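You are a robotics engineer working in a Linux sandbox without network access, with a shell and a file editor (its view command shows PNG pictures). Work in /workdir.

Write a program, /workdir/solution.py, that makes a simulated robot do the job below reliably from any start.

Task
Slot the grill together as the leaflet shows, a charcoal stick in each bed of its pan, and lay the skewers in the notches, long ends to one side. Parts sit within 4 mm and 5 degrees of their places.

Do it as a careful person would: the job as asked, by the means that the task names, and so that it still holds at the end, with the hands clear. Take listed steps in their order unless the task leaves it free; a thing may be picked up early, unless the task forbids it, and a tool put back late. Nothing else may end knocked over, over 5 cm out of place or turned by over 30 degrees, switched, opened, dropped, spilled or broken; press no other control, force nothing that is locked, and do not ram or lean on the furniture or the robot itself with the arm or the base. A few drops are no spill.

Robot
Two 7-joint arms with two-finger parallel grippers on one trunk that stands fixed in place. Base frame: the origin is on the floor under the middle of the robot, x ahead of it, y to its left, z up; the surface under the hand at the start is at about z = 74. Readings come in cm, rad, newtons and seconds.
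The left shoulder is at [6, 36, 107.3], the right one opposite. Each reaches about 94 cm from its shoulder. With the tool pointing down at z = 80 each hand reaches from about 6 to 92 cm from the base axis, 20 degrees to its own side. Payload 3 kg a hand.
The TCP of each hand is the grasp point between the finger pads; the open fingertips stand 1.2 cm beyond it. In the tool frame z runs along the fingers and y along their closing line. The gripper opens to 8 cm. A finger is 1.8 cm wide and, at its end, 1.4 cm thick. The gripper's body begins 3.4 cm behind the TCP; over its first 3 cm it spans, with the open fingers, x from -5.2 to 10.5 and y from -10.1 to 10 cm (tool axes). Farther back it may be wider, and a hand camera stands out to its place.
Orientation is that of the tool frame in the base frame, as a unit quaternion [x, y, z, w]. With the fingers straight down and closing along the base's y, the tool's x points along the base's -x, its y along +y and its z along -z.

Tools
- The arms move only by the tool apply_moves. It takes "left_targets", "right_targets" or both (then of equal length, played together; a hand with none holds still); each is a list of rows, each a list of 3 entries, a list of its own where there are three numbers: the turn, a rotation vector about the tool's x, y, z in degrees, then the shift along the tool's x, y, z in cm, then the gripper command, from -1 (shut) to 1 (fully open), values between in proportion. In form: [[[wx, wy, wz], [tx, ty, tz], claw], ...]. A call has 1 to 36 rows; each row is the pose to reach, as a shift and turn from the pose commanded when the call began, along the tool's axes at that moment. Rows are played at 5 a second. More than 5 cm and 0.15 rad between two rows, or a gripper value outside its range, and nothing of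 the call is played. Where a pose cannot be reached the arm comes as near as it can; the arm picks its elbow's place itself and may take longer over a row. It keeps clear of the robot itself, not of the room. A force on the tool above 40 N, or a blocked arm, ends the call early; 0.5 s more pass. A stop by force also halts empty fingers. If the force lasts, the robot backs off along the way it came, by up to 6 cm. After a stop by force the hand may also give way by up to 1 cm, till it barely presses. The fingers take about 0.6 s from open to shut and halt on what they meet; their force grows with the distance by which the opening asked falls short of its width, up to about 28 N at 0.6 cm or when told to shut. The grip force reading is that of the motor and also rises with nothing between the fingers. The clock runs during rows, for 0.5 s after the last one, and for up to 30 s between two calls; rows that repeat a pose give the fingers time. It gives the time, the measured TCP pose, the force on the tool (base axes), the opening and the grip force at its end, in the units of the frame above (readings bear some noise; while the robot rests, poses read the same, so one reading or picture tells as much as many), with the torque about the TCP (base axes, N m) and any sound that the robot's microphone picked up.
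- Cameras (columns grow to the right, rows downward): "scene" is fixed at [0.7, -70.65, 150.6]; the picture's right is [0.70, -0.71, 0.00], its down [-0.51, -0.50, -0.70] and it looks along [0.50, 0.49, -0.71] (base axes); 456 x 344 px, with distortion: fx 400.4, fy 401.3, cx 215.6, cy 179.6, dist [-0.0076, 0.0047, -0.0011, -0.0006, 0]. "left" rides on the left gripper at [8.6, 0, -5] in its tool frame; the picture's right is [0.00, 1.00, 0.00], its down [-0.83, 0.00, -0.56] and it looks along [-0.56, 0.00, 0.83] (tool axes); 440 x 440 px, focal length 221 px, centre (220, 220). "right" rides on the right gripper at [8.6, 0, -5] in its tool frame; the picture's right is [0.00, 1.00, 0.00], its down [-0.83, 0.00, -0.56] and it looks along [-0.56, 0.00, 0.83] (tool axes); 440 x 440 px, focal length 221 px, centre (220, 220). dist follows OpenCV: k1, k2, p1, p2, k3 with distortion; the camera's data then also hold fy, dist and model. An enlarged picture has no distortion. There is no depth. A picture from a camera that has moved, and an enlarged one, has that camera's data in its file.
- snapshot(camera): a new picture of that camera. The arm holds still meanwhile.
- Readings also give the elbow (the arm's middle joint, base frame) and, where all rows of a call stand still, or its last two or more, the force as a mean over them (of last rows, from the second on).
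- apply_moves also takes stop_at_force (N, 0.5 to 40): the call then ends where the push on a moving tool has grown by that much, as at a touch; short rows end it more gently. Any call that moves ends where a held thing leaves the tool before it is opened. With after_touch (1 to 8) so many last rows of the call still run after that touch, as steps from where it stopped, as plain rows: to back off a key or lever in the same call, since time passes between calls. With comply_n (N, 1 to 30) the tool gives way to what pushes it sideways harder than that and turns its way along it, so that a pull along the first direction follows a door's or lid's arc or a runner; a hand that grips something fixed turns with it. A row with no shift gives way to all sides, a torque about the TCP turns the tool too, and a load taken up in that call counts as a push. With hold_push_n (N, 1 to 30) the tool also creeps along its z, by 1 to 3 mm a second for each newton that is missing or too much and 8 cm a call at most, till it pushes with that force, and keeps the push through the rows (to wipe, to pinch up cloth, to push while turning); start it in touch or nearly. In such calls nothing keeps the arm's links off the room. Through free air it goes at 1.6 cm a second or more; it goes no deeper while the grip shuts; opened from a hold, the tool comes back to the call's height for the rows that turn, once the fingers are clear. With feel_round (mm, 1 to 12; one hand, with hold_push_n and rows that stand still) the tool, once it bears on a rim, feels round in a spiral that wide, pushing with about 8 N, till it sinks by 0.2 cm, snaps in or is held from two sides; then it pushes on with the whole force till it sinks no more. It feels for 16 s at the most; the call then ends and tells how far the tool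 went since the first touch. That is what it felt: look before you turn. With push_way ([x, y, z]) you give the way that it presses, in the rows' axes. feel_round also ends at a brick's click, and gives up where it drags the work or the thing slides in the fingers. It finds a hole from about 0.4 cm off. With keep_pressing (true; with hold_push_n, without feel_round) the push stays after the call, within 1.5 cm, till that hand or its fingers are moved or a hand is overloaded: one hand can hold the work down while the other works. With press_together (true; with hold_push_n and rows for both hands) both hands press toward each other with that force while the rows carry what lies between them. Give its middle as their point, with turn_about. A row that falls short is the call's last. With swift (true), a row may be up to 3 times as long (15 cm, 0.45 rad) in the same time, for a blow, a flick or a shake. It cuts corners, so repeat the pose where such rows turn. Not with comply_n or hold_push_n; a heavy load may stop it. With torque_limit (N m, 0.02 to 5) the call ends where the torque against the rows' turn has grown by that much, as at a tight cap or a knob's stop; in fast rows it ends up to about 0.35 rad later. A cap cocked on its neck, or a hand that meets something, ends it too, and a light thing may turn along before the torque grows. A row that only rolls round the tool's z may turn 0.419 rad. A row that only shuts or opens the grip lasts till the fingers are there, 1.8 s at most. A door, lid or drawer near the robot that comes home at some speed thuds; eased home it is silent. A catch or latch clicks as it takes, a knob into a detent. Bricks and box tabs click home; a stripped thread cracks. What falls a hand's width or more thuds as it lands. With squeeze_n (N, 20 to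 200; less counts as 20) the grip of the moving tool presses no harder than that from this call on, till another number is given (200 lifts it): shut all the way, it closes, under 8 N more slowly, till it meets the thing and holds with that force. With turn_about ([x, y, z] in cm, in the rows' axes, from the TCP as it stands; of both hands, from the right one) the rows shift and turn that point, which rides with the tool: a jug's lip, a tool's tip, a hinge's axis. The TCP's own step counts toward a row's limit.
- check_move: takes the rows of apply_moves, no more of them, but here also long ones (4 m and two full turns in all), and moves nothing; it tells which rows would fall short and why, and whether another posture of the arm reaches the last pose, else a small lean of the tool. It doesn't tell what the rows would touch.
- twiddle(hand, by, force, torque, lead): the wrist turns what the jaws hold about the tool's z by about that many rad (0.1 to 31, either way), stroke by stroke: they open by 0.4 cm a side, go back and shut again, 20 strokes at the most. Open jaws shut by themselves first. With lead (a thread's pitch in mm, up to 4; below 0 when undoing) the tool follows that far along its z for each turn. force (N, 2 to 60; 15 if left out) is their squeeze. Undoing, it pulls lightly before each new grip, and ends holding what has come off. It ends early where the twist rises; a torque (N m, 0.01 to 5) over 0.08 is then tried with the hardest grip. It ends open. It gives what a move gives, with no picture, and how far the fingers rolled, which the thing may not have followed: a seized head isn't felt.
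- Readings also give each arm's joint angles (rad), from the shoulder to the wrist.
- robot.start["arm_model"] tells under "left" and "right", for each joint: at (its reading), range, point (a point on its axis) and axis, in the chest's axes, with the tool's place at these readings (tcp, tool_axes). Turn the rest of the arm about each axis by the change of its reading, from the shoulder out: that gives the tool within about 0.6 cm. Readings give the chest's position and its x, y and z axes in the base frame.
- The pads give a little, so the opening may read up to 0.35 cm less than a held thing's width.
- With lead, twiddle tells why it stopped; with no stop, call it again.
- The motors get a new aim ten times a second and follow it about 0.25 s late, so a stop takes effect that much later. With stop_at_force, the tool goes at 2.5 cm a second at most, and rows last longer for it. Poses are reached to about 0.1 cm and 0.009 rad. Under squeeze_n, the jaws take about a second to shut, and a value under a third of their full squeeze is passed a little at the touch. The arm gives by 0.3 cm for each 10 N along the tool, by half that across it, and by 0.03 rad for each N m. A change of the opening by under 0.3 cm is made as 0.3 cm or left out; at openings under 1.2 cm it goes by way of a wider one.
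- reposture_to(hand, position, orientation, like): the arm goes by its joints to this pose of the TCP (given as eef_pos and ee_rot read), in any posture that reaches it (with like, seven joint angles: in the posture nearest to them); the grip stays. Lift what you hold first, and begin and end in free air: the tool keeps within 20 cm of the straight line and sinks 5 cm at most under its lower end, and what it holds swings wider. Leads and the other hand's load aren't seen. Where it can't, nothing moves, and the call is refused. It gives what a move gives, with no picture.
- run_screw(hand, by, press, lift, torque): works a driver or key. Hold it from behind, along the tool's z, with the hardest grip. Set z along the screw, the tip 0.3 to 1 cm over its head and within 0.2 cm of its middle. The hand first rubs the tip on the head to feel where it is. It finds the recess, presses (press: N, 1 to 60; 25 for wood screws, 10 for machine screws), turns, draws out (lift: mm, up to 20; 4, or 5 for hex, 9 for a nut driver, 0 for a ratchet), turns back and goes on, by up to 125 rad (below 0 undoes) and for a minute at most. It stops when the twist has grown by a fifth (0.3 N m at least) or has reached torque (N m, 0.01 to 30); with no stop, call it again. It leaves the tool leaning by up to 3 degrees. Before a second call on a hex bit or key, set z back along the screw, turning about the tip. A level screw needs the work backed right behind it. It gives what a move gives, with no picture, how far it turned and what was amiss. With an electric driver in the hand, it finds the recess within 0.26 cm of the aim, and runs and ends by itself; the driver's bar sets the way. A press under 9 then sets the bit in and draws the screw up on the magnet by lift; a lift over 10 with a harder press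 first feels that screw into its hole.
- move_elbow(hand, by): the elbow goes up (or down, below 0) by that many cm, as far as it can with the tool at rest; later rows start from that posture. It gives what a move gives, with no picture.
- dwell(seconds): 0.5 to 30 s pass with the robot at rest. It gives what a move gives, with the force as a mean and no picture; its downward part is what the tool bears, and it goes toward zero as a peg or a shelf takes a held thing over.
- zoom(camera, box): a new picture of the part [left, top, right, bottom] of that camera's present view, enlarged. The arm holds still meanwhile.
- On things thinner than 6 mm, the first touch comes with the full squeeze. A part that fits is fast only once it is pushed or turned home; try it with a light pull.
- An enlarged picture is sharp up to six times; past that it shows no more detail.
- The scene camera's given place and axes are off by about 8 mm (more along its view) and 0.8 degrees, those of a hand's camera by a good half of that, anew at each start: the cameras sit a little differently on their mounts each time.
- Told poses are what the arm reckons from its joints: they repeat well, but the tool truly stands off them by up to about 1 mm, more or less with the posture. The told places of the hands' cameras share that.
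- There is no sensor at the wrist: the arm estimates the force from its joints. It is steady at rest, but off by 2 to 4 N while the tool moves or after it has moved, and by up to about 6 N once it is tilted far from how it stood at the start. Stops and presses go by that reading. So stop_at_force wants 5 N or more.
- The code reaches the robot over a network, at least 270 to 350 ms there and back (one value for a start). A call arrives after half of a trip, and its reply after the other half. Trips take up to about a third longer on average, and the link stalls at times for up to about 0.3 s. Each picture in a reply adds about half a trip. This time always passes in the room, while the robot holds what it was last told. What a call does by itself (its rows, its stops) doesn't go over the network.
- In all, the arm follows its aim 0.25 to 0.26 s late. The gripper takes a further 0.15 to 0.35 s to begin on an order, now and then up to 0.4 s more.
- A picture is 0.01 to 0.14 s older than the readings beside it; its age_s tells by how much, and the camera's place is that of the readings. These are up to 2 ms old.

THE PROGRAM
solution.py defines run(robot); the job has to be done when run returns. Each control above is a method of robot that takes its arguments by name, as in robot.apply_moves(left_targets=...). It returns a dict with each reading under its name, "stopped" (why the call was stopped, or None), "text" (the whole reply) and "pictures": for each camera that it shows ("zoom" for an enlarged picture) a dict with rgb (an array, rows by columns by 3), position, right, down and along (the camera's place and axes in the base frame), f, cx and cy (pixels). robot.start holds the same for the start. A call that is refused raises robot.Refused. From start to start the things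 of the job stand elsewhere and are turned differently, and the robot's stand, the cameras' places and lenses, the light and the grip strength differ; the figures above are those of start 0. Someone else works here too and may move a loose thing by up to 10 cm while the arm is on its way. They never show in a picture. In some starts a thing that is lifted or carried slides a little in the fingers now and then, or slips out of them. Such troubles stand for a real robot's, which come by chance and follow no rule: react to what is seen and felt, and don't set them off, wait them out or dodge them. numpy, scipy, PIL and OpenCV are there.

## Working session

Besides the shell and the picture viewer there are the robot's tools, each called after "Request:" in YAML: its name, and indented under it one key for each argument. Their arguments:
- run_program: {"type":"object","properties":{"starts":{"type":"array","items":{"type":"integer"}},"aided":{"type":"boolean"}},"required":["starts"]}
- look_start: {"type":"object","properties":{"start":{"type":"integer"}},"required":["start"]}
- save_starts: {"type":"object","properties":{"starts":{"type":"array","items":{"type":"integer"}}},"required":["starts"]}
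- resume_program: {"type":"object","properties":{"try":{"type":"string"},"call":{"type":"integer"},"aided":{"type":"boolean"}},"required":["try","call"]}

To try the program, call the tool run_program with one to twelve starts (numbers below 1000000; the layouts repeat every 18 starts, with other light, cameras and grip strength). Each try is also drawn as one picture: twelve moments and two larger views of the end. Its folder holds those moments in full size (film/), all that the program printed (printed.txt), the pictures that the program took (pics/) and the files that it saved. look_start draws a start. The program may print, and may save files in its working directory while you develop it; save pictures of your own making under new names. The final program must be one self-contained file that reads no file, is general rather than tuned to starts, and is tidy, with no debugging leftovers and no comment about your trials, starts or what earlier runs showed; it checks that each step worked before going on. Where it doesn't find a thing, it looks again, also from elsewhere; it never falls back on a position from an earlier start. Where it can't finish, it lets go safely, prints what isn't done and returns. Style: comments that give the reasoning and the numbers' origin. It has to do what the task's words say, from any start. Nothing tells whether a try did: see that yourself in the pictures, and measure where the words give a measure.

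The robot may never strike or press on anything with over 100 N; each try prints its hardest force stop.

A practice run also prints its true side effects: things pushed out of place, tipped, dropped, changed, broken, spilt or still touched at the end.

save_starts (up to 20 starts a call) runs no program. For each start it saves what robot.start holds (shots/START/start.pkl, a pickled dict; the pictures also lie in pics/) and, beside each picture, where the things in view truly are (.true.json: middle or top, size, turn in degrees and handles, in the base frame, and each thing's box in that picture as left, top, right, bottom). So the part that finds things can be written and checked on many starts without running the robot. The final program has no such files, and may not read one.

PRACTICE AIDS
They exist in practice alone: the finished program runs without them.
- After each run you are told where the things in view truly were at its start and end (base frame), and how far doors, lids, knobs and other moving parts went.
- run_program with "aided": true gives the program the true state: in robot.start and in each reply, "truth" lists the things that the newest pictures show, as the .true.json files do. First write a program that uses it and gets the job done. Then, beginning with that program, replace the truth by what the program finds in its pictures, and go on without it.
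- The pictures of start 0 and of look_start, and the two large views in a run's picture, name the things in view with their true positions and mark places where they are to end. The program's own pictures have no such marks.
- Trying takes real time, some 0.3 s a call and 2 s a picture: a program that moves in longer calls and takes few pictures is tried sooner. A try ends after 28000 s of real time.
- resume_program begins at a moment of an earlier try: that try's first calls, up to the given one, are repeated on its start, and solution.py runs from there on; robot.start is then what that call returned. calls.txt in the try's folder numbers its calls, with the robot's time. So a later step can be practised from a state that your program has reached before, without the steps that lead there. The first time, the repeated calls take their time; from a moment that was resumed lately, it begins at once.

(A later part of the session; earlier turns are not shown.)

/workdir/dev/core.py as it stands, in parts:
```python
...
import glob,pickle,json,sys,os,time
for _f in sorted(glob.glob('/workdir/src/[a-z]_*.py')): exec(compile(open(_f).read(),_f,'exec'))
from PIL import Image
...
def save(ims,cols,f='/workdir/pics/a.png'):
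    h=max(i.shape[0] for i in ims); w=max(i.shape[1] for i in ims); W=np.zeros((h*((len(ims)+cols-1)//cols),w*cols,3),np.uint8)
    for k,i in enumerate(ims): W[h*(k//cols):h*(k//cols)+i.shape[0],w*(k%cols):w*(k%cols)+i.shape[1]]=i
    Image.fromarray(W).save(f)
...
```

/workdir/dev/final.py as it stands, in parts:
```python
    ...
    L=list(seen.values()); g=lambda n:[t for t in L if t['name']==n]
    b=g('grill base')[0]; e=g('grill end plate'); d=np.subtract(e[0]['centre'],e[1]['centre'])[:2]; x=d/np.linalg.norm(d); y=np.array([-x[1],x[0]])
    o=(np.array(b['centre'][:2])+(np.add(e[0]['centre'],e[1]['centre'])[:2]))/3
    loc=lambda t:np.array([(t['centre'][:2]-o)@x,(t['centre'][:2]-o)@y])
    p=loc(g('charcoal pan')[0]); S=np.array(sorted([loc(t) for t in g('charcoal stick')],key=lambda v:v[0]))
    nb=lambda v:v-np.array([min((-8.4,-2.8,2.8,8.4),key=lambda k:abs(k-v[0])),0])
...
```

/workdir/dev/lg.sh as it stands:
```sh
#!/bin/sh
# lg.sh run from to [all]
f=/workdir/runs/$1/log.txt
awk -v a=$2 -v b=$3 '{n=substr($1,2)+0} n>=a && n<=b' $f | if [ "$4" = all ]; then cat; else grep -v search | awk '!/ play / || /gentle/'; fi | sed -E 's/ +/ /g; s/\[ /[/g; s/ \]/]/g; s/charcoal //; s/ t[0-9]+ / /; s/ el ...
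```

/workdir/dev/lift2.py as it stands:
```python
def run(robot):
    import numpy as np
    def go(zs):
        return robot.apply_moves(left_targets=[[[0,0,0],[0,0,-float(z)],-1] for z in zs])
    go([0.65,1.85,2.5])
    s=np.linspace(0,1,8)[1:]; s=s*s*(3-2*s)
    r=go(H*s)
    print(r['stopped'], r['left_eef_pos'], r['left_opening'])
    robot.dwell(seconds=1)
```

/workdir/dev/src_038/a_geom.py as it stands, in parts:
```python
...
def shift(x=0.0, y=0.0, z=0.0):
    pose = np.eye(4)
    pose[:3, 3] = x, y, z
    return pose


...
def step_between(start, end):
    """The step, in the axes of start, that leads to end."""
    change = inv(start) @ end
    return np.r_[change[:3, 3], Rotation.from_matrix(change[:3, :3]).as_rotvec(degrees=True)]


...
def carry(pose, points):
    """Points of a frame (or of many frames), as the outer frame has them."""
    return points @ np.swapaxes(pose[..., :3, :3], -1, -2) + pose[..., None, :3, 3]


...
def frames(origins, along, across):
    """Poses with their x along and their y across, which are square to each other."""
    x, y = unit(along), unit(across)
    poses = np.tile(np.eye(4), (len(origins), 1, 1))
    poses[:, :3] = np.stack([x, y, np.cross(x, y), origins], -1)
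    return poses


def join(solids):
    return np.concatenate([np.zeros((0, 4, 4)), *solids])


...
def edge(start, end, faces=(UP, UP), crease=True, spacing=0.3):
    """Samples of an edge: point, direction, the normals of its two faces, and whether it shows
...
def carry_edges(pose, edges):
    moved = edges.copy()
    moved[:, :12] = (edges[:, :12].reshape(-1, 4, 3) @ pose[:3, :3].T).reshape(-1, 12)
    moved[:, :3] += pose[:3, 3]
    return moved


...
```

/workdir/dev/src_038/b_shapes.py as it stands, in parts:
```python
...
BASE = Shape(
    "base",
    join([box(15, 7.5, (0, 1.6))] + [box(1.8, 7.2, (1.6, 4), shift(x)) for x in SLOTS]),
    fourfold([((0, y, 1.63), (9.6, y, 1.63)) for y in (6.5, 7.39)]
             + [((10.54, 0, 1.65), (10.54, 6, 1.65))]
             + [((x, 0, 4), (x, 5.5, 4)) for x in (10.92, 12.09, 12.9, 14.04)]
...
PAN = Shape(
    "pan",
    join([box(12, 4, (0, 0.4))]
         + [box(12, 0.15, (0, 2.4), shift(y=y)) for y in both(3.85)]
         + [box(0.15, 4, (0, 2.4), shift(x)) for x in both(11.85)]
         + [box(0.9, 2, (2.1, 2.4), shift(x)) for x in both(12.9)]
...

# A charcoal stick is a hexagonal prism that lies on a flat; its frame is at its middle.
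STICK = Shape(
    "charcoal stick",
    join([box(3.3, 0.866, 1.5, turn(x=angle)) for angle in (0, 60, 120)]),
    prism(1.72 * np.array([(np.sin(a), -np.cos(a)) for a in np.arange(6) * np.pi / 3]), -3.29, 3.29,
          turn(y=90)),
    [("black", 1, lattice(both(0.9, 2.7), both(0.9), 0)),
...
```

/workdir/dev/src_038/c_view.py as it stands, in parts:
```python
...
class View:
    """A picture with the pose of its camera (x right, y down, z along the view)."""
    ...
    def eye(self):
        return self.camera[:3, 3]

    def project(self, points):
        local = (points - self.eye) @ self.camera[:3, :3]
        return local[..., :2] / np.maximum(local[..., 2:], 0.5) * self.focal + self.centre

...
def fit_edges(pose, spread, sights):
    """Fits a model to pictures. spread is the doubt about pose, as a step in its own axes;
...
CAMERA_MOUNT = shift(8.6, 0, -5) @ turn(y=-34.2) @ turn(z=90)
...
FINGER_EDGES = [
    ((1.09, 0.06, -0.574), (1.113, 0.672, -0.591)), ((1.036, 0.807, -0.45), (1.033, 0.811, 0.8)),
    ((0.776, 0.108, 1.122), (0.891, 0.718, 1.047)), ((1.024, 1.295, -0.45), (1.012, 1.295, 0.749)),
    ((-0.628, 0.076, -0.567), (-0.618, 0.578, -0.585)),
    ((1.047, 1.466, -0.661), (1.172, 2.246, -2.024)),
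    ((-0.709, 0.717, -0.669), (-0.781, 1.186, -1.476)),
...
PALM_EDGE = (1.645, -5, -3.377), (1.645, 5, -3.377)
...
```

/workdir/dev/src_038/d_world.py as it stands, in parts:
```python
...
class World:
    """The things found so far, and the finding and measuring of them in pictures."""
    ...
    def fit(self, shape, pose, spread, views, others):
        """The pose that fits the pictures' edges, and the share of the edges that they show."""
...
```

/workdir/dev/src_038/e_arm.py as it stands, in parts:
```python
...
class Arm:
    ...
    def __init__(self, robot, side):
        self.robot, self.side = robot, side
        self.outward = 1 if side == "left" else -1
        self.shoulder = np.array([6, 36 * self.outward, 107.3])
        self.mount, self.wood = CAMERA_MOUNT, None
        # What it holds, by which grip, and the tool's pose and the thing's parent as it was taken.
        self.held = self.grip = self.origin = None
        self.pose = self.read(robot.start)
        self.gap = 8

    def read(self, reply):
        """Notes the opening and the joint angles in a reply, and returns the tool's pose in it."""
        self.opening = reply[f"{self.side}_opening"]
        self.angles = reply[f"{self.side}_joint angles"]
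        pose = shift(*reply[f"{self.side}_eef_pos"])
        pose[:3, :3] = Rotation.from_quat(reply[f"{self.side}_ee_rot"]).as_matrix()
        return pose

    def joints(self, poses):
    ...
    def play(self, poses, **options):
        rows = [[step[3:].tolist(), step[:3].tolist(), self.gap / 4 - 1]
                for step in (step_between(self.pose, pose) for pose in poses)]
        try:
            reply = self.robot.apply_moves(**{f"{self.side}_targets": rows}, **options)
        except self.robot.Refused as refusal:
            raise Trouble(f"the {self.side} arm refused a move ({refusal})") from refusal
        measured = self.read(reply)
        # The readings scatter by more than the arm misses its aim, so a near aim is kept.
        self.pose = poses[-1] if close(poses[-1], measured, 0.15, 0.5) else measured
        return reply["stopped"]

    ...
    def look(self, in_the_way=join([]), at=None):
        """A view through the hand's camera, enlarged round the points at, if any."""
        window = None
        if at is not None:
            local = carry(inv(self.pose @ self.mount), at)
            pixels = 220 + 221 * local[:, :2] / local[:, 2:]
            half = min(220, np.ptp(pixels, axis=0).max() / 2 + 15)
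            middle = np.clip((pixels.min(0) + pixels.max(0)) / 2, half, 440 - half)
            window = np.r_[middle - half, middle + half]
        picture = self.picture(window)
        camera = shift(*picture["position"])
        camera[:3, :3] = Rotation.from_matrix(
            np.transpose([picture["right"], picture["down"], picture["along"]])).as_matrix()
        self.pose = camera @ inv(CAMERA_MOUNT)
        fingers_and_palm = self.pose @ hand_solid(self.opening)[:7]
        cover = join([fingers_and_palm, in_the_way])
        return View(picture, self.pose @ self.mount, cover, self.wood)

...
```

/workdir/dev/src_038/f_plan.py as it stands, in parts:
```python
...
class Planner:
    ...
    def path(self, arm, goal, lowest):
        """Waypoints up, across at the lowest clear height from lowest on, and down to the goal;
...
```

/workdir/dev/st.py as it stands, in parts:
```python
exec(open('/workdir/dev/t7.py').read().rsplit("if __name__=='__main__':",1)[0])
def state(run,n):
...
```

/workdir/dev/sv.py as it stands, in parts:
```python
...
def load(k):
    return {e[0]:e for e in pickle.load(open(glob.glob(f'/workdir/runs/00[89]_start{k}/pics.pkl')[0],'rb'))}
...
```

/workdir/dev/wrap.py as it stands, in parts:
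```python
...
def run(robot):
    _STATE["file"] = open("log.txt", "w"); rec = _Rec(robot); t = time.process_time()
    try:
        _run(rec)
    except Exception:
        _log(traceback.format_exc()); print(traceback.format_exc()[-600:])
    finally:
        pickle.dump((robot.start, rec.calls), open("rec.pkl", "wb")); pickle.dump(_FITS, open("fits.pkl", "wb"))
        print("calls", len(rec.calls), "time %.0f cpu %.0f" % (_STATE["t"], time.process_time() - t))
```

```bash
cd /workdir; cat > dev/mnt.py <<'E'
import sys, glob, json, pickle, time
import numpy as np
from PIL import Image
src=''.join(open(f).read() for f in sorted(glob.glob('/workdir/src/[a-z]_*.py')))
exec(src)
np.set_printoptions(precision=2, suppress=True, linewidth=200)
def finger_pics(run):
    out=[]
    for j in sorted(glob.glob(f'/workdir/runs/{run}/pics/0[0-3]*_zoom.json')):
        d=json.load(open(j))
        if abs(d['f']-541.1)<3 or abs(d['cy']+97.8)<3:
            d['rgb']=np.array(Image.open(j[:-4]+'png').convert('RGB')); out.append(d)
    return out[:6]
def seen_of(pictures):
    seen = []
    for picture, opening in pictures:
        lines = [(np.array(line) + [0, opening / 2, 0]) * [1, side, 1] for line in FINGER_EDGES for side in (1, -1)]
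        edges = np.vstack([edge(*line, spacing=norm(line[1] - line[0]) / 8) for line in lines] + [edge(*PALM_EDGE, spacing=0.25)])
        seen.append((View(picture, np.eye(4)), carry_edges(inv(CAMERA_MOUNT), edges)))
    def sights(pose):
        return [(view, edges[view.frames(view.project(carry(pose, edges[:, :3])), 5)]) for view, edges in seen]
    return sights
if __name__=='__main__':
    start,calls=pickle.load(open(f'/workdir/runs/{sys.argv[1]}/rec.pkl','rb'))
    print([ (i+1,c[0],c[2].get('left_opening'),c[2].get('right_opening')) for i,c in enumerate(calls[:24]) if c[0]=='apply_moves'])
    P=finger_pics(sys.argv[1]); print(len(P))
    for k in (0,3):
        s=seen_of(list(zip(P[k:k+3],(0.0,8.0,8.0))))
        for depth in (-2,-1.6,-1.2,-0.8,0,0.8,1.2,1.6,2):
            t=time.time(); e,sup=fit_edges(shift(z=depth),np.array([0.35,0.35,0.45,0.3,0.3,0.3]),s)
            print(k,depth,step_between(np.eye(4),inv(e)),round(sup,2),round(time.time()-t,2))
E
python dev/mnt.py 042_start101
```

```text
[(1, 'apply_moves', 7.99, 7.99), (2, 'apply_moves', 7.99, 7.99), (3, 'apply_moves', 0.0, 7.99), (5, 'apply_moves', 7.96, 7.99), (9, 'apply_moves', 7.96, 7.99), (11, 'apply_moves', 7.96, 7.99), (13, 'apply_moves', 7.96, 7.99), (15, 'apply_moves', 7.96, 7.99), (16, 'apply_moves', 7.96, 0.0), (18, 'apply_moves', 7.96, 7.96), (22, 'apply_moves', 7.96, 7.96), (24, 'apply_moves', 7.96, 7.96)]
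6
0 -2 [-0.04  0.81  1.81 -0.05 -0.03  0.25] 0.35 0.19
0 -1.6 [-0.06  0.81  1.82 -0.06  0.06  0.21] 0.33 0.19
0 -1.2 [-0.06  0.8   1.79 -0.01  0.11  0.18] 0.36 0.18
0 -0.8 [ 0.24 -0.21 -1.01 -0.2   0.07 -0.02] 0.89 0.2
0 0 [ 0.24 -0.21 -1.01 -0.2   0.07 -0.02] 0.89 0.23
0 0.8 [ 0.24 -0.21 -1.01 -0.2   0.07 -0.02] 0.89 0.25
0 1.2 [ 0.24 -0.21 -1.01 -0.19  0.07 -0.02] 0.89 0.26
0 1.6 [ 0.24 -0.21 -1.01 -0.19  0.07 -0.01] 0.9 0.26
0 2 [ 0.24 -0.21 -1.01 -0.2   0.07 -0.01] 0.89 0.25
3 -2 [ 0.1  -0.26  0.35  0.03  0.56  0.62] 0.9 0.17
3 -1.6 [ 0.1  -0.26  0.35  0.03  0.56  0.62] 0.89 0.17
3 -1.2 [ 0.1  -0.26  0.35  0.03  0.56  0.62] 0.9 0.17
3 -0.8 [ 0.1  -0.26  0.35  0.04  0.56  0.62] 0.9 0.17
3 0 [ 0.1  -0.25  0.35  0.05  0.56  0.62] 0.9 0.2
3 0.8 [ 0.1  -0.25  0.35  0.05  0.56  0.62] 0.9 0.21
3 1.2 [-0.09  0.04 -0.78 -0.04  0.21  0.44] 0.24 0.25
3 1.6 [-0.09  0.03 -0.78 -0.04  0.22  0.46] 0.25 0.24
3 2 [ 0.36  0.02 -0.77 -0.12  0.26  0.27] 0.24 0.22
```

```bash
cd /workdir; cat > dev/mnt2.py <<'E'
import sys; sys.path.insert(0,'/workdir/dev')
from mnt import *
run=sys.argv[1]; k=int(sys.argv[2])
P=finger_pics(run)
s=seen_of(list(zip(P[k:k+3],(0.0,7.96,7.96))))
e,sup=fit_edges(shift(z=0.8),np.array([0.35,0.35,0.45,0.3,0.3,0.3]),s)
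print(step_between(np.eye(4),inv(e)),sup)
ims=[]
for v,ed in s(e):
    im=np.ascontiguousarray((255*(v.rgb/255)**0.6).astype(np.uint8))
    for p in v.project(carry(e,ed[:,:3])): cv2.circle(im,tuple(np.rint(p).astype(int)),1,(255,0,0),-1)
    ims.append(im)
Image.fromarray(np.hstack(ims)).save('/workdir/dev/mnt.png')
E
python dev/mnt2.py 042_start101 0
```

```text
[ 0.23 -0.19 -1.   -0.12  0.1  -0.03] 0.9150326797385621
```

View /workdir/dev/mnt.png

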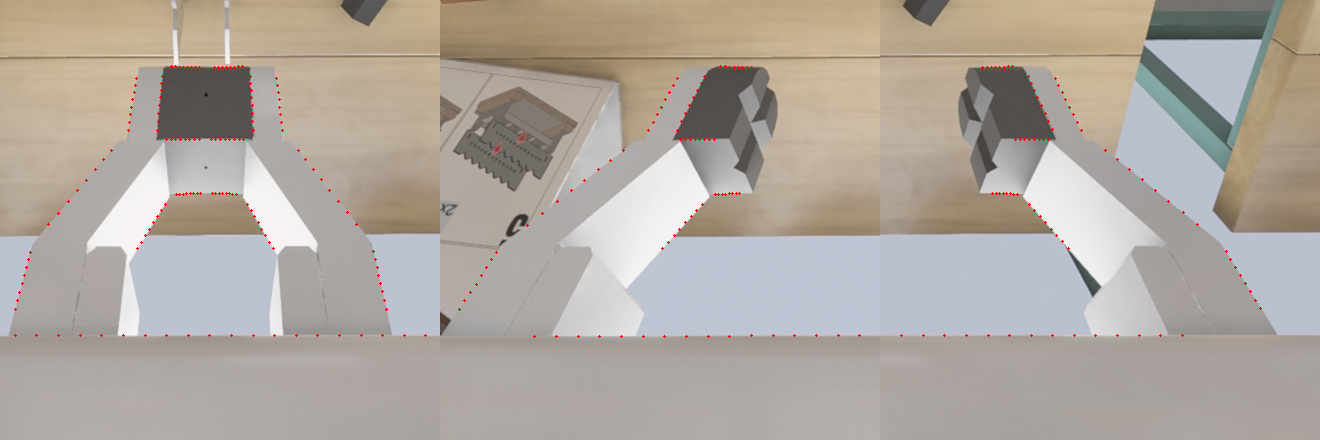

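```bash
cd /workdir; dev/lg.sh 042_start101 0 112 | grep -v -E "fit (leaflet|skewer|skewer board) |SEARCH" | awk '!(/ 8 \[/ && seen[$3 $4]++>2)' | head -90; grep -n "#110 " runs/042_start101/log.txt | cut -c1-600
```

```text
#7 mount left [0.23 -0.19 -1. -0.12 0.1 -0.03]
#20 mount right [0.09 -0.25 0.38 -0.03 0.6 0.6]
#27 fit base 8 [58.07 -1.11 73.81] y-84.7 step [0.35 0.31 -0.19 0 -0.01 -1.05] sup 0.79 err [-0.03 -0.01 -0.19]
#27 fit base 8 [57.98 -1.01 73.99] y-84.3 step [0.24 0.23 -0.01 0 0. -0.58] sup 0.63 err [-0.12 0.09 -0.01]
#27 fit plate holder 8 [54.98 24.69 73.93] y0.8 step [-0.04 0.06 -0.07 0 0. -0.12] sup 0.67 
#27 fit plate holder 8 [55. 24.67 74.] y0.9 step [-0.02 0.03 0 0 0. -0.04] sup 0.66 
#27 fit pan 8 [39.92 0.59 73.87] y-100.6 step [0.37 -0.37 -0.13 0 -0.01 -2.29] sup 0.67 err [-0.08 -0.01 -0.13]
#27 fit pan 8 [40.17 0.77 74.] y-99.1 step [0.15 -0.15 0 0 0 -0.75] sup 0.53 err [0.17 0.17 -0.]
#27 fit stick 8 [66.13 44.01 75.49] y-28.9 step [0.01 0.18 -0.01 0 0. -5.85] sup 0.80 err [-0.07 -0.19 -0.01]
#27 fit stick 8 [66.12 43.96 75.5] y-25.8 step [0.03 0.13 0 0 0. -2.77] sup 0.68 err [-0.08 -0.24 -0.]
#27 fit stick 8 [53.15 38.32 75.48] y8.3 step [-0.22 -0.38 -0.02 0 0 -0.71] sup 0.62 err [0.05 -0.18 -0.02]
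#27 PLAN right end plate cost 0.1 from [55.06 18.69 74.73] y0.8 to [59.22 -13.56 75.41] y5.3 grip [0. 0. -7. 0 0 -180.] 1.4s
#29 fit plate holder 1 [55. 24.61 73.87] y0.9 step [0.02 -0.08 -0.13 -0.03 -0.02 0.04] sup 0.74 
#29 fit plate holder 1 [55. 24.61 73.87] y0.9 step [0.02 -0.08 -0.13 -0.03 -0.02 0.04] sup 0.74 
#29 fit end plate 1 [55.08 18.65 74.72] y0.9 step [0 0.03 0.05 -0.29 0.01 0.05] sup 0.94 err [-0.02 -0.02 -0.08]
#32 fit end plate 1 [55.07 18.62 74.73] y0.8 step [-0.01 -0.02 0.01 0.06 0 -0.08] sup 0.74 err [-0.03 -0.05 -0.07]
#32 fit end plate 1 [55.07 18.64 74.73] y0.8 step [-0.01 -0.01 0.01 0.15 0 -0.08] sup 0.74 err [-0.03 -0.05 -0.07]
#34 play r 23 [55.07 18.66 81.73] y0.8 off 0.09 0.2 op 1.85 F [0.3, 0.3, 0.5]
#36 REPLY stopped in row 4 (right hand): the held thing left the tool; the commanded pose is now the measured one []
#36 TROUBLE the end plate slipped out of the fingers
#57 fit base 8 [58.07 -1.12 73.81] y-84.8 step [0.01 -0.01 -0.19 -0.01 -0.01 -0.03] sup 0.77 err [-0.03 -0.02 -0.19]
#57 fit plate holder 8 [54.93 24.65 73.9] y0.9 step [-0.07 0.04 -0.1 -0.01 0.01 0.02] sup 0.62 
#57 fit pan 8 [39.95 0.57 73.87] y-100.8 step [0.01 0.03 -0.13 0 0 -0.16] sup 0.63 err [-0.05 -0.03 -0.13]
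#57 fit end plate 8 [55.12 18.63 74.58] y1.2 step [0.09 -0.03 -0.13 -0.77 0 0.32] sup 0.74 err [0.01 0 -0.22]
#57 fit end plate 8 [55.12 18.62 74.57] y1.3 step [-1.4 -0.03 -0.13 -0.77 -0.01 0.4] sup 0.75 err [0.02 -0.01 -0.23]
#57 fit end plate 8 [55.11 18.63 74.57] y1.1 step [1.59 -0.02 -0.13 -0.77 0 0.22] sup 0.74 err [0.01 0. -0.23]
#57 PLAN right end plate cost 0.1 from [55.12 18.62 74.57] y1.3 to [59.21 -13.57 75.41] y5.2 grip [0. 0. -7. 0. 0. 0.] 1.2s
#59 fit plate holder 1 [54.97 24.6 73.9] y0.7 step [0.03 -0.06 -0.1 -0.02 -0.04 -0.18] sup 0.75 
#59 fit plate holder 1 [54.97 24.6 73.9] y0.7 step [0.03 -0.06 -0.1 -0.02 -0.04 -0.19] sup 0.75 
#59 fit end plate 1 [55.12 18.63 74.73] y1.0 step [-0.02 0.06 0.16 0.21 0.07 -0.06] sup 0.94 err [0.02 -0.02 -0.07]
#62 fit end plate 1 [55.12 18.54 74.73] y0.8 step [0 -0.09 0 0.23 0. -0.26] sup 0.96 err [0.02 -0.13 -0.07]
#64 play r 22 [55.12 18.58 81.73] y-179.2 off 0.09 0.3 op 1.78 F [1.6, -1.0, -0.5]
#71 fit base 1 [58.07 -1.21 73.98] y-84.6 step [0.09 -0.01 -0.02 -0.01 0 0.17] sup 0.92 err [-0.03 -0.11 -0.02]
#72 fit base 1 [58.04 -1.48 73.8] y-84.7 step [0.26 -0.05 -0.2 0 0.05 -0.05] sup 0.93 err [-0.06 -0.38 -0.2]
#72 fit end plate 1 [59.2 -13.69 79.26] y5.3 step [-0.07 -0.1 -0.75 0.21 0.21 0.15] sup 0.94 err [-0.09 -0.21 -0.04]
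#74 play r 12 [59.27 -13.52 83.37] y-174.7 off 0.19 0.5 op 0.3 F [-0.3, -0.8, -3.2]
#75 fit base 1 [58.05 -1.51 73.81] y-84.6 step [0.3 -0.05 -0.19 0. 0.03 -0.03] sup 0.96 err [-0.05 -0.41 -0.19]
#75 fit end plate 1 [59.28 -13.58 75.55] y5.8 step [-0.03 -0.04 0.1 0.16 -0.18 0.03] sup 0.92 err [-0.02 -0.12 -0.15]
#78 fit base 1 [58.04 -1.54 73.77] y-84.5 step [0.32 -0.06 -0.23 -0.1 0.06 0.1] sup 0.91 err [-0.06 -0.44 -0.23]
#78 fit end plate 1 [59.27 -13.73 75.52] y5.1 step [0.02 -0.07 -0.06 -0.23 -0.08 -0.3] sup 0.91 err [-0.04 -0.21 -0.08]
#78 PLAN right end plate cost 0.0 from [54.99 22.6 74.7] y0.7 to [56.89 11.23 75.58] y5.4 grip [0. 0. -7. 0. 0. 0.] 1.0s
#82 fit plate holder 1 [54.96 24.6 73.87] y0.9 step [0 0.01 -0.13 -0.03 -0.01 0.21] sup 0.87 
#82 fit end plate 1 [55. 22.65 74.67] y0.9 step [0. 0.05 0. -0.18 -0.01 0.05] sup 0.88 err [-0.01 -0.03 -0.13]
#85 fit end plate 1 [55. 22.61 74.68] y0.7 step [0. -0.04 0.01 0.16 0. -0.21] sup 0.83 err [0 -0.08 -0.12]
#87 play r 23 [55. 22.62 81.68] y-179.3 off 0.19 0.2 op 1.81 F [-1.1, -0.7, -0.3]
#94 fit base 1 [58.05 -1.17 74.] y-84.5 step [-0.04 -0.01 0 0 -0.01 0.07] sup 0.90 err [-0.05 -0.07 -0.]
#95 fit base 1 [58.02 -1.39 73.8] y-84.5 step [0.21 -0.05 -0.2 0.02 0.03 0.02] sup 0.96 err [-0.08 -0.29 -0.2]
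#95 fit end plate 1 [56.75 11.05 80.24] y5.5 step [-0.09 -0.12 0.09 0.25 -0.01 0.12] sup 0.97 err [-0.05 -0.28 -0.06]
#97 play r 14 [56.93 11.43 82.54] y-174.6 off 0.08 0.2 op 0.3 F [-0.5, 0.0, -3.1]
#98 fit base 1 [58.01 -1.41 73.82] y-84.5 step [0.23 -0.07 -0.18 0.01 -0.03 -0.02] sup 0.96 err [-0.09 -0.31 -0.18]
#98 fit end plate 1 [56.87 11.24 75.69] y5.7 step [0.01 -0.03 0.06 0.35 -0.05 0.2] sup 0.96 err [-0.03 -0.19 -0.11]
#101 fit base 1 [58.03 -1.53 73.76] y-84.5 step [0.36 -0.06 -0.24 -0.02 -0.1 0.02] sup 0.92 err [-0.07 -0.43 -0.24]
#101 fit end plate 1 [56.86 11.22 75.55] y5.3 step [0 -0.05 -0.04 0.13 -0.03 -0.21] sup 0.89 err [-0.04 -0.19 -0.05]
#101 PLAN left pan cost 0.1 from [39.95 0.57 73.87] y-100.8 to [58.05 -1.17 80.5] y-84.5 grip [0. 3.85 -2.5 0. 0. 0.] 0.7s
#107 fit pan 1 [39.91 0.4 73.78] y-99.6 step [0.17 0 -0.22 0 0.03 1.17] sup 0.70 err [-0.09 -0.2 -0.22]
#107 fit pan 1 [39.91 0.4 73.78] y-99.6 step [0.17 0 -0.22 0 0.03 1.17] sup 0.70 err [-0.09 -0.2 -0.22]
#109 play l 23 [43.71 -0.24 76.28] y80.4 off 0.08 0.3 op 2.04 F [1.5, 0.1, 2.5]
#110 REPLY stopped in row 1 (left hand): the force on the tool passed its limit at 40 N (the readings are from after the stop); the commanded pose is 
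#112 TROUBLE the fingers missed the pan
194:#110 t303    REPLY stopped in row 1 (left hand): the force on the tool passed its limit at 40 N (the readings are from after the stop); the commanded pose is now the measured one []
195:#110 t303   play l 2 [43.71 -0.24 76.28] y80.4 off 0.15 0.2 op 0.85 F [1.7, -0.2, 1.8] elb [ 1.  1. -0.] 
```

```bash
cd /workdir; cat > dev/mnt3.py <<'E'
import sys; sys.path.insert(0,'/workdir/dev')
from mnt import *
for f in sorted(glob.glob('/workdir/runs/04[2]_*/rec.pkl')+glob.glob('/workdir/runs/03[5-8]_*/rec.pkl')):
    start,calls=pickle.load(open(f,'rb'))
    row=[]
    for side in ('left','right'):
        p=start['pictures'][side]
        cam=shift(*p['position']); cam[:3,:3]=Rotation.from_matrix(np.transpose([p['right'],p['down'],p['along']])).as_matrix()
        T=shift(*start[side+'_eef_pos']); T[:3,:3]=Rotation.from_quat(start[side+'_ee_rot']).as_matrix()
        row.append('%s f%.1f %s %s'%(step_between(CAMERA_MOUNT,inv(T)@cam),p['f'],p['cx'],[k for k in p if k in('dist','fy','model')]))
    print(f.split('/')[-2],*row)
E
python dev/mnt3.py | sed -E 's/ +/ /g'
```

```text
035_start42 [-0. -0.01 -0.02 0.03 -0.04 0.1 ] f221.4 220.0 [] [-0.07 0.07 -0.05 0.07 0.02 0.05] f221.4 220.0 []
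035_start43 [ 0.04 0.02 -0.01 -0.07 0.05 0.06] f221.4 220.0 [] [ 0.05 0.01 -0.14 -0.06 0.06 0.07] f221.4 220.0 []
035_start44 [ 0. -0.02 -0.04 -0.13 0.02 -0.01] f221.4 220.0 [] [-0.09 0.01 -0.15 -0.06 0.04 -0.01] f221.4 220.0 []
035_start45 [0.01 0.01 0.03 0.02 0. 0.09] f221.4 220.0 [] [ 0.05 0.14 -0.06 0.06 0.02 0.07] f221.4 220.0 []
035_start46 [ 0.02 -0.05 -0.06 -0.06 0.03 0.02] f221.4 220.0 [] [-0.02 -0.01 -0.14 -0.06 0.03 -0.01] f221.4 220.0 []
035_start47 [-0.01 0.03 -0.04 0.1 0.01 -0.01] f221.4 220.0 [] [-0.05 0.08 -0.07 0.06 0.01 -0.09] f221.4 220.0 []
036_start48 [ 0.03 0.04 -0.01 -0.01 -0.07 -0.05] f221.4 220.0 [] [ 0.06 0.09 -0.07 -0.02 0. -0.08] f221.4 220.0 []
036_start49 [-0. 0. -0.04 -0.01 0.02 -0.03] f221.4 220.0 [] [-0.08 0.02 -0.11 -0.02 -0.01 -0.01] f221.4 220.0 []
036_start50 [-0.02 0.01 -0.01 -0.1 0.04 -0.02] f221.4 220.0 [] [ 0.03 0.08 -0.06 -0.09 0.03 0.07] f221.4 220.0 []
036_start51 [ 0. -0.04 -0.01 0.05 -0.07 -0.03] f221.4 220.0 [] [ 0.03 -0.03 -0.12 0.06 -0.09 -0.02] f221.4 220.0 []
036_start52 [-0.04 0.03 -0.01 0.09 0.06 -0.01] f221.4 220.0 [] [-0. 0.09 -0.08 0.01 0.02 0.06] f221.4 220.0 []
036_start53 [ 0.01 -0.03 -0.06 0.07 0.06 -0.04] f221.4 220.0 [] [-0.04 -0.02 -0.13 0.01 0.03 -0.06] f221.4 220.0 []
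037_start54 [ 0.03 -0.01 -0.03 0.02 0.07 -0.13] f221.4 220.0 [] [ 0.02 0.01 -0.1 -0.05 0.11 -0.09] f221.4 220.0 []
037_start55 [ 0.02 -0.05 -0.06 0.07 0.03 -0.03] f221.4 220.0 [] [-0.07 0.02 -0.11 0.01 -0.02 -0.06] f221.4 220.0 []
037_start56 [ 0.03 0.01 -0.02 0. -0.04 0.12] f221.4 220.0 [] [ 0.02 0.02 -0.1 0.05 0.01 0.06] f221.4 220.0 []
037_start57 [ 0.01 -0.03 -0.07 -0.13 0. -0.11] f221.4 220.0 [] [-0.06 0.01 -0.12 -0.13 -0.02 -0.04] f221.4 220.0 []
037_start58 [ 0.05 0.01 -0.02 -0.04 -0.03 0.15] f221.4 220.0 [] [ 0.06 0.08 -0.07 -0.05 -0.01 0.13] f221.4 220.0 []
037_start59 [-0.01 0.03 -0.02 0.1 -0.01 0.02] f221.4 220.0 [] [ 0.05 0.09 -0.07 0.11 -0.03 -0.05] f221.4 220.0 []
038_start60 [-0.05 -0.03 -0.04 -0.03 0.05 -0.03] f221.4 220.0 [] [-0.07 0.09 -0.07 -0.01 -0.01 0.04] f221.4 220.0 []
038_start61 [-0. 0.01 -0. -0. 0.19 0.06] f221.4 220.0 [] [ 0.05 0.04 -0.08 -0.02 0.19 0.1 ] f221.4 220.0 []
038_start62 [ 0.01 -0.04 -0.04 0.01 -0.07 -0.1 ] f221.4 220.0 [] [-0.02 0.01 -0.12 0.03 -0.12 -0.06] f221.4 220.0 []
038_start63 [-0.04 0.03 -0.02 -0.03 0.13 -0.08] f221.4 220.0 [] [ 0.05 0.03 -0.04 0.01 0.1 -0.01] f221.4 220.0 []
038_start64 [-0.05 -0. -0.03 -0.11 0.02 0.1 ] f221.4 220.0 [] [ 0.02 0.11 0.05 -0.05 0.05 -0.01] f221.4 220.0 []
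038_start65 [ 0.02 0.01 -0.02 -0.05 -0.08 -0.07] f221.4 220.0 [] [ 0.04 0.05 -0.06 -0.02 -0.08 0.02] f221.4 220.0 []
042_start101 [ 0.02 -0.05 0.32 -0.04 -0.01 0. ] f221.4 220.0 [] [-0.08 0.03 -0.1 -0.02 -0.08 0.03] f221.4 220.0 []
042_start117 [-0.02 -0.03 -0.07 0.08 -0.04 -0.09] f221.4 220.0 [] [-0.04 -0. -0.09 0.13 -0.12 -0.03] f221.4 220.0 []
```

Request:
save_starts:
  starts: [100,101,102,103,104,105,106,107,108,109,110,111,112,113,114,115,116,117,118,119]

```text
shots/100: start.pkl, pics/000_scene.true.json, pics/000_right.true.json, pics/000_left.true.json
shots/101: start.pkl, pics/000_scene.true.json, pics/000_right.true.json, pics/000_left.true.json
shots/102: start.pkl, pics/000_scene.true.json, pics/000_right.true.json, pics/000_left.true.json
shots/103: start.pkl, pics/000_scene.true.json, pics/000_right.true.json, pics/000_left.true.json
shots/104: start.pkl, pics/000_scene.true.json, pics/000_right.true.json, pics/000_left.true.json
shots/105: start.pkl, pics/000_scene.true.json, pics/000_right.true.json, pics/000_left.true.json
shots/106: start.pkl, pics/000_scene.true.json, pics/000_right.true.json, pics/000_left.true.json
shots/107: start.pkl, pics/000_scene.true.json, pics/000_right.true.json, pics/000_left.true.json
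shots/108: start.pkl, pics/000_scene.true.json, pics/000_right.true.json, pics/000_left.true.json
shots/109: start.pkl, pics/000_scene.true.json, pics/000_right.true.json, pics/000_left.true.json
shots/110: start.pkl, pics/000_scene.true.json, pics/000_right.true.json, pics/000_left.true.json
shots/111: start.pkl, pics/000_scene.true.json, pics/000_right.true.json, pics/000_left.true.json
shots/112: start.pkl, pics/000_scene.true.json, pics/000_right.true.json, pics/000_left.true.json
shots/113: start.pkl, pics/000_scene.true.json, pics/000_right.true.json, pics/000_left.true.json
shots/114: start.pkl, pics/000_scene.true.json, pics/000_right.true.json, pics/000_left.true.json
shots/115: start.pkl, pics/000_scene.true.json, pics/000_right.true.json, pics/000_left.true.json
shots/116: start.pkl, pics/000_scene.true.json, pics/000_right.true.json, pics/000_left.true.json
shots/117: start.pkl, pics/000_scene.true.json, pics/000_right.true.json, pics/000_left.true.json
shots/118: start.pkl, pics/000_scene.true.json, pics/000_right.true.json, pics/000_left.true.json
shots/119: start.pkl, pics/000_scene.true.json, pics/000_right.true.json, pics/000_left.true.json
```

```bash
cd /workdir; cat > dev/mnt4.py <<'E'
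import sys; sys.path.insert(0,'/workdir/dev')
from mnt import *
def campose(p):
    cam=shift(*p['position']); cam[:3,:3]=Rotation.from_matrix(np.transpose([p['right'],p['down'],p['along']])).as_matrix(); return cam
def tool(r,side):
    T=shift(*r[side+'_eef_pos']); T[:3,:3]=Rotation.from_quat(r[side+'_ee_rot']).as_matrix(); return T
if __name__=='__main__':
  for f in sorted(glob.glob('/workdir/shots/*/start.pkl'),key=lambda f:int(f.split('/')[-2])):
    start=pickle.load(open(f,'rb'))
    st=[step_between(CAMERA_MOUNT,inv(tool(start,s))@campose(start['pictures'][s])) for s in('left','right')]
    n=int(f.split('/')[-2])
    if n>=100 or max(norm(s[:3]) for s in st)>0.2: print(n,*st)
E
python dev/mnt4.py | sed -E 's/ +/ /g'; python - <<'E'
import pickle
start,calls=pickle.load(open('/workdir/runs/042_start101/rec.pkl','rb'))
for c in calls[2:8]: print(c[0],list(c[2].keys())[:30])
print(calls[7][2]['text'][:900]); print(start.keys())
print(start['text'][:3000] if 'text' in start else '')
E
```

```text
100 [-0.02 -0.01 -0.03 -0.04 -0.04 -0.1 ] [-0.07 0.08 0.27 -0. -0.09 -0.08]
101 [ 0.02 -0.05 0.32 -0.04 -0.01 0. ] [-0.08 0.03 -0.1 -0.02 -0.08 0.03]
102 [-0. -0.03 -0.07 -0.07 -0.08 0. ] [-0.07 0. -0.14 -0.08 -0.04 -0.03]
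103 [ 0.04 -0.02 -0.05 -0.01 -0.02 0.13] [-0. -0.07 -0.15 -0.09 -0.02 0.11]
104 [-0.07 0.02 -0.01 0.1 0.06 0.04] [-0.09 0.04 -0.06 0.09 0.04 0.03]
105 [ 0.01 0.01 -0. 0.06 -0.08 -0.04] [ 0.06 0.05 -0.11 0.04 -0.07 -0.02]
106 [-0. 0. -0.02 -0.05 0.04 0.06] [ 0.02 0.11 -0.04 -0.04 0.06 0.05]
107 [ 0.02 -0.03 -0.07 -0.01 0.07 0.08] [ 0.01 -0.02 -0.12 0.01 0.04 0.06]
108 [-0.04 0. -0.02 -0.06 -0.07 -0.05] [-0.02 0.13 -0.09 -0.07 -0.05 -0.1 ]
109 [ 0.02 -0.04 -0.06 -0.13 0. 0.11] [-0.05 0.03 -0.11 -0.08 0.08 0.05]
110 [ 0.03 0.01 -0. -0.03 0.05 0.03] [ 0.1 0.02 -0.14 -0.03 0.04 0.1 ]
111 [ 0.01 0.02 0.02 0.06 -0.05 0.01] [ 0.06 0.07 -0.05 0.05 0.01 -0.03]
112 [ 0.02 -0.01 -0.02 -0.02 0.03 -0.06] [ 0.07 0.01 -0.08 -0.02 -0.05 -0.04]
113 [-0.03 -0.03 -0.04 0.07 -0.11 0.13] [-0.08 0.03 -0.12 0.06 -0.09 0.09]
114 [-0.05 -0.03 -0.03 0. 0.06 0.03] [-0.06 0.05 -0.11 -0.07 0.04 0.06]
115 [ 0.04 0.02 0. -0.01 0.03 0.09] [ 0.08 0.05 -0.14 0.01 0.05 0.07]
116 [-0.03 -0.02 -0.05 0.04 0.1 0.04] [-0.05 0.03 -0.05 -0.01 0.02 0.07]
117 [-0.02 -0.03 -0.07 0.08 -0.04 -0.09] [-0.04 -0. -0.09 0.13 -0.12 -0.03]
118 [ 0.01 -0.02 -0.05 -0.07 -0.07 0. ] [-0.08 0.03 -0.11 -0.04 -0.09 -0.01]
119 [-0. -0.13 -0. 0.04 0.01 -0.03] [ 0.01 0.09 -0.07 -0.02 -0. -0.11]
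apply_moves ['stopped', 'text', 'time', 'left_eef_pos', 'left_ee_rot', 'left_contact_force', 'left_mean force', 'left_torque', 'left_opening', 'left_gripper_force', 'left_joint angles', 'left_elbow', 'right_eef_pos', 'right_ee_rot', 'right_contact_force', 'right_mean force', 'right_torque', 'right_opening', 'right_gripper_force', 'right_joint angles', 'right_elbow', "left joints allow a turn about the tool's z of", 'chest position', 'chest axes']
zoom ['stopped', 'text', '2.44 times; it has an f, cx and cy of its own', 'truth']
apply_moves ['stopped', 'text', 'time', 'left_eef_pos', 'left_ee_rot', 'left_contact_force', 'left_mean force', 'left_torque', 'left_opening', 'left_gripper_force', 'left_joint angles', 'left_elbow', 'right_eef_pos', 'right_ee_rot', 'right_contact_force', 'right_mean force', 'right_torque', 'right_opening', 'right_gripper_force', 'right_joint angles', 'right_elbow', "left joints allow a turn about the tool's z of", 'chest position', 'chest axes']
zoom ['stopped', 'text', '2.44 times; it has an f, cx and cy of its own', 'truth']
zoom ['stopped', 'text', '2.44 times; it has an f, cx and cy of its own', 'truth']
snapshot ['stopped', 'text', 'taken', 'truth']
taken
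dict_keys(['stopped', 'text', 'time', 'left_eef_pos', 'left_ee_rot', 'left_contact_force', 'left_torque', 'left_opening', 'left_gripper_force', 'left_joint angles', 'left_elbow', 'right_eef_pos', 'right_ee_rot', 'right_contact_force', 'right_torque', 'right_opening', 'right_gripper_force', 'right_joint angles', 'right_elbow', 'chest position', 'chest axes', 'truth', 'pictures', 'arm_model'])
time: 0.0
left_eef_pos: [55.88, 25.71, 102.86]
left_ee_rot: [0.0, 1.0, 0.0, 0.0]
left_contact_force: [0.0, 0.0, 0.0]
left_torque: [0.0, 0.0, 0.0]
left_opening: 7.99
left_gripper_force: 0.1
left_joint angles: [0.079, -0.066, 0.124, 2.262, 0.01, 0.946, 0.195]
left_elbow: [12.0, 34.5, 139.41]
right_eef_pos: [58.88, -13.4, 108.94]
right_ee_rot: [-0.001, 1.0, 0.0, 0.0]
right_contact_force: [0.0, 0.0, 0.0]
right_torque: [0.0, 0.0, 0.0]
right_opening: 7.99
right_gripper_force: 0.1
right_joint angles: [0.325, 0.068, 0.08, 1.936, -0.007, 1.138, 0.407]
right_elbow: [15.59, -32.11, 138.29]
chest position: [-0.0, 0.0, 107.31]
chest axes: [[1.0, 0.0004, 0.0], [-0.0004, 1.0, 0.0], [0.0, 0.0, 1.0]]
```

```bash
cd /workdir; cat > dev/mnt5.py <<'E'
import sys; sys.path.insert(0,'/workdir/dev')
from mnt4 import *
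import os
for f in sorted(glob.glob('/workdir/runs/042_*/rec.pkl')+glob.glob('/workdir/runs/03[78]_*/rec.pkl')):
    start,calls=pickle.load(open(f,'rb'))
    J=[j for j in sorted(glob.glob(os.path.dirname(f)+'/pics/*.json')) if not j.endswith('true.json') and '/000_' not in j]
    J.sort(key=lambda j:int(os.path.basename(j).split('_')[0]))
    shots=[];last={s:start for s in('left','right')}
    for n,kw,r in calls:
        if n in('snapshot','zoom'): shots.append((kw['camera'],last[kw['camera']]))
        elif n=='apply_moves':
            for s in last:
                if s+'_targets' in kw: last[s]=r
        elif n=='reposture_to': last[kw['hand']]=r
    if len(J)!=len(shots): print(f,len(J),len(shots)); continue
    out=[]
    for side in('left','right'):
        D=np.array([step_between(CAMERA_MOUNT,inv(tool(r,s))@campose(json.load(open(j)))) for j,(s,r) in zip(J,shots) if s==side])
        out.append('%s sd %s first4 %s'%(np.median(D,0)[:3],D.std(0)[:3],np.median(D[:4],0)[:3]))
    print(f.split('/')[-2][4:],*out)
E
python dev/mnt5.py | sed -E 's/ +/ /g; s/\[ /[/g'
```

```text
start54 [0.03 -0.02 -0.04] sd [0.03 0.02 0.03] first4 [0.03 -0.02 -0.02] [-0.01 0.04 -0.09] sd [0.05 0.04 0.03] first4 [0.08 -0.02 -0.12]
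start55 [-0.01 -0.01 -0.03] sd [0.03 0.03 0.03] first4 [-0.03 -0.02 -0.03] [-0.03 0.05 -0.08] sd [0.06 0.04 0.03] first4 [-0.04 -0. -0.09]
start56 [0.02 -0.01 -0.04] sd [0.03 0.03 0.02] first4 [-0.01 -0.05 -0.03] [-0.02 0.03 -0.08] sd [0.05 0.04 0.03] first4 [0.04 -0.02 -0.09]
start57 [-0.01 -0.03 -0.03] sd [0.03 0.02 0.02] first4 [-0.02 -0.03 -0.03] [-0.03 0.04 -0.1 ] sd [0.06 0.05 0.03] first4 [-0.04 0. -0.11]
start58 [0.03 -0.01 -0.02] sd [0.03 0.04 0.05] first4 [0.03 0.03 0. ] [0.02 0.06 -0.11] sd [0.07 0.05 0.05] first4 [0.07 0.09 -0.11]
start59 [0.01 0.01 -0.03] sd [0.03 0.03 0.03] first4 [-0.03 0.02 -0.03] [0.01 0.06 -0.08] sd [0.05 0.05 0.04] first4 [0.02 0.08 -0.06]
start60 [-0.03 -0.01 -0.01] sd [0.04 0.03 0.02] first4 [-0.05 -0.01 -0. ] [0.01 0.08 -0.09] sd [0.06 0.05 0.04] first4 [-0.07 0.08 -0.08]
start61 [0.03 -0.01 -0.03] sd [0.03 0.04 0.03] first4 [0.04 0.03 -0.01] [0.02 0.03 -0.1 ] sd [0.06 0.04 0.04] first4 [0.05 0. -0.12]
start62 [-0.01 -0.02 -0.04] sd [0.02 0.02 0.03] first4 [-0.01 -0.05 -0.02] [-0.03 0.04 -0.1 ] sd [0.05 0.04 0.04] first4 [-0.02 -0.02 -0.12]
start63 [0. 0.02 -0.02] sd [0.03 0.03 0.03] first4 [-0.04 0.05 -0.04] [-0.01 0.03 -0.08] sd [0.04 0.05 0.03] first4 [0.02 0.04 -0.04]
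start64 [-0. 0.02 -0.02] sd [0.04 0.03 0.03] first4 [-0. 0. -0.02] [-0.01 0.03 -0. ] sd [0.05 0.05 0.04] first4 [0.02 0.08 0.02]
start65 [0.02 -0. -0.02] sd [0.03 0.03 0.03] first4 [0.04 0.03 -0. ] [0.03 0.05 -0.09] sd [0.05 0.05 0.04] first4 [0.08 0.06 -0.07]
start101 [-0.02 -0.02 0.35] sd [0.03 0.03 0.02] first4 [-0.01 -0.07 0.37] [-0.07 0. -0.13] sd [0.05 0.04 0.02] first4 [-0.09 0.02 -0.12]
start117 [-0.01 -0.01 -0.05] sd [0.03 0.02 0.03] first4 [-0.03 -0.02 -0.05] [0. 0.03 -0.08] sd [0.05 0.04 0.03] first4 [-0.05 -0.01 -0.07]
```

```bash
cd /workdir; cat > dev/mnt6.py <<'E'
import sys; sys.path.insert(0,'/workdir/dev')
from mnt4 import *
import os, collections
N={"base":("grill base",(0,0,2)),"pan":("charcoal pan",(0,0,1.2)),"charcoal stick":("charcoal stick",(0,0,0))}
SH={"base":BASE,"pan":PAN,"charcoal stick":STICK}
E=collections.defaultdict(list)
for f in sorted(glob.glob('/workdir/runs/03[78]_*/rec.pkl')):
    start,calls=pickle.load(open(f,'rb')); F=pickle.load(open(f.replace('rec.pkl','fits.pkl'),'rb'))
    done=set()
    for x in F:
        if len(x['views'])!=1 or x['name']!='charcoal stick' or x['support']<0.7 or x['n'] in done or x['pose'][2,3]>77: continue
        done.add(x['n']); c=calls[x['n']-1]
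        if c[0] not in('snapshot','zoom'): continue
        v=x['views'][0]; view=View(dict(rgb=v['rgb'],f=v['f'],cx=v['centre'][0]+.5,cy=v['centre'][1]+.5),v['camera'],v['hand'],v['wood'])
        pose,sup=World().fit(STICK,x['pose'],[.3,.3,.3,1,1,2],[view],x['others'])
        T=[np.array(t['middle']) for t in x['truth'] if t['name']=='charcoal stick']
        e=pose[:3,3]-min(T,key=lambda t:norm(t-pose[:3,3]))
        if sup>0.8: E[c[1]['camera']].append(np.r_[e@v['camera'][:3,:3],e[2]])
    del F
for k,v in E.items(): print(k,len(v),'mean',np.mean(v,0),'sd',np.std(v,0))
E
python dev/mnt6.py
```

```text
Traceback (most recent call last):
  File "/workdir/dev/mnt6.py", line 16, in <module>
    T=[np.array(t['middle']) for t in x['truth'] if t['name']=='charcoal stick']
                ~^^^^^^^^^^
KeyError: 'middle'
```

```bash
cd /workdir; sed -i "s/np.array(t\['middle'\])/np.array(t.get('middle',t.get('centre',t.get('position'))))/" dev/mnt6.py; python dev/mnt6.py
```

```text
left 91 mean [ 0.01 -0.03  0.13 -0.13] sd [0.05 0.06 0.07 0.05]
right 21 mean [ 0.02 -0.02  0.05 -0.05] sd [0.06 0.08 0.07 0.07]
```

```bash
cd /workdir; cp -r src dev/src_041; python - <<'E'
exec(open('/workdir/dev/ed.py').read())
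import inspect; print(inspect.getsource(sub) if False else '')
p='/workdir/src/e_arm.py'; s=open(p).read()
def rep(a,b):
    global s
    assert s.count(a)==1,a
    s=s.replace(a,b)
rep('''        self.mount, self.wood = CAMERA_MOUNT, None
''','''        self.mount, self.wood = CAMERA_MOUNT, None
        # For each picture, how far the camera was told to be from where the readings put it.
        self.told_offsets = []
''')
rep('''        """Notes the opening and the joint angles in a reply, and returns the tool's pose in it."""
''','''        """Notes the readings in a reply, and returns the tool's pose in it."""
''')
rep('''        pose = shift(*reply[f"{self.side}_eef_pos"])
        pose[:3, :3] = Rotation.from_quat(reply[f"{self.side}_ee_rot"]).as_matrix()
        return pose
''','''        self.reading = shift(*reply[f"{self.side}_eef_pos"])
        self.reading[:3, :3] = Rotation.from_quat(reply[f"{self.side}_ee_rot"]).as_matrix()
        return self.reading
''')
rep('''        self.pose = camera @ inv(CAMERA_MOUNT)
''','''        # The camera's told place is steadier than the readings, so the tool's pose is taken from
        # it. It may lie some mm off the described mount; the median over all pictures tells that.
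        self.told_offsets.append(step_between(self.reading @ CAMERA_MOUNT, camera)[:3])
        self.pose = camera @ inv(CAMERA_MOUNT @ shift(*np.median(self.told_offsets, 0)))
''')
open(p,'w').write(s)
E
grep -n -A8 "^def step_between\|^def shift" src/a_geom.py; grep -n "\.pose\[.*\] *[-+]\?= " src/*.py; dev/build.sh dev; awk 'length>100' src/*.py | wc -l
```

```text
28:def shift(x=0.0, y=0.0, z=0.0):
29-    pose = np.eye(4)
30-    pose[:3, 3] = x, y, z
31-    return pose
32-
33-
34-def turn(x=0.0, y=0.0, z=0.0):
35-    """The pose of a rotation vector given in degrees."""
36-    pose = np.eye(4)
--
57:def step_between(start, end):
58-    """The step, in the axes of start, that leads to end."""
59-    change = inv(start) @ end
60-    return np.r_[change[:3, 3], Rotation.from_matrix(change[:3, :3]).as_rotvec(degrees=True)]
61-
62-
63-def close(first, second, distance, angle):
64-    step = step_between(first, second)
65-    return norm(step[:3]) <= distance and norm(step[3:]) <= angle
2143 solution.py
0
```

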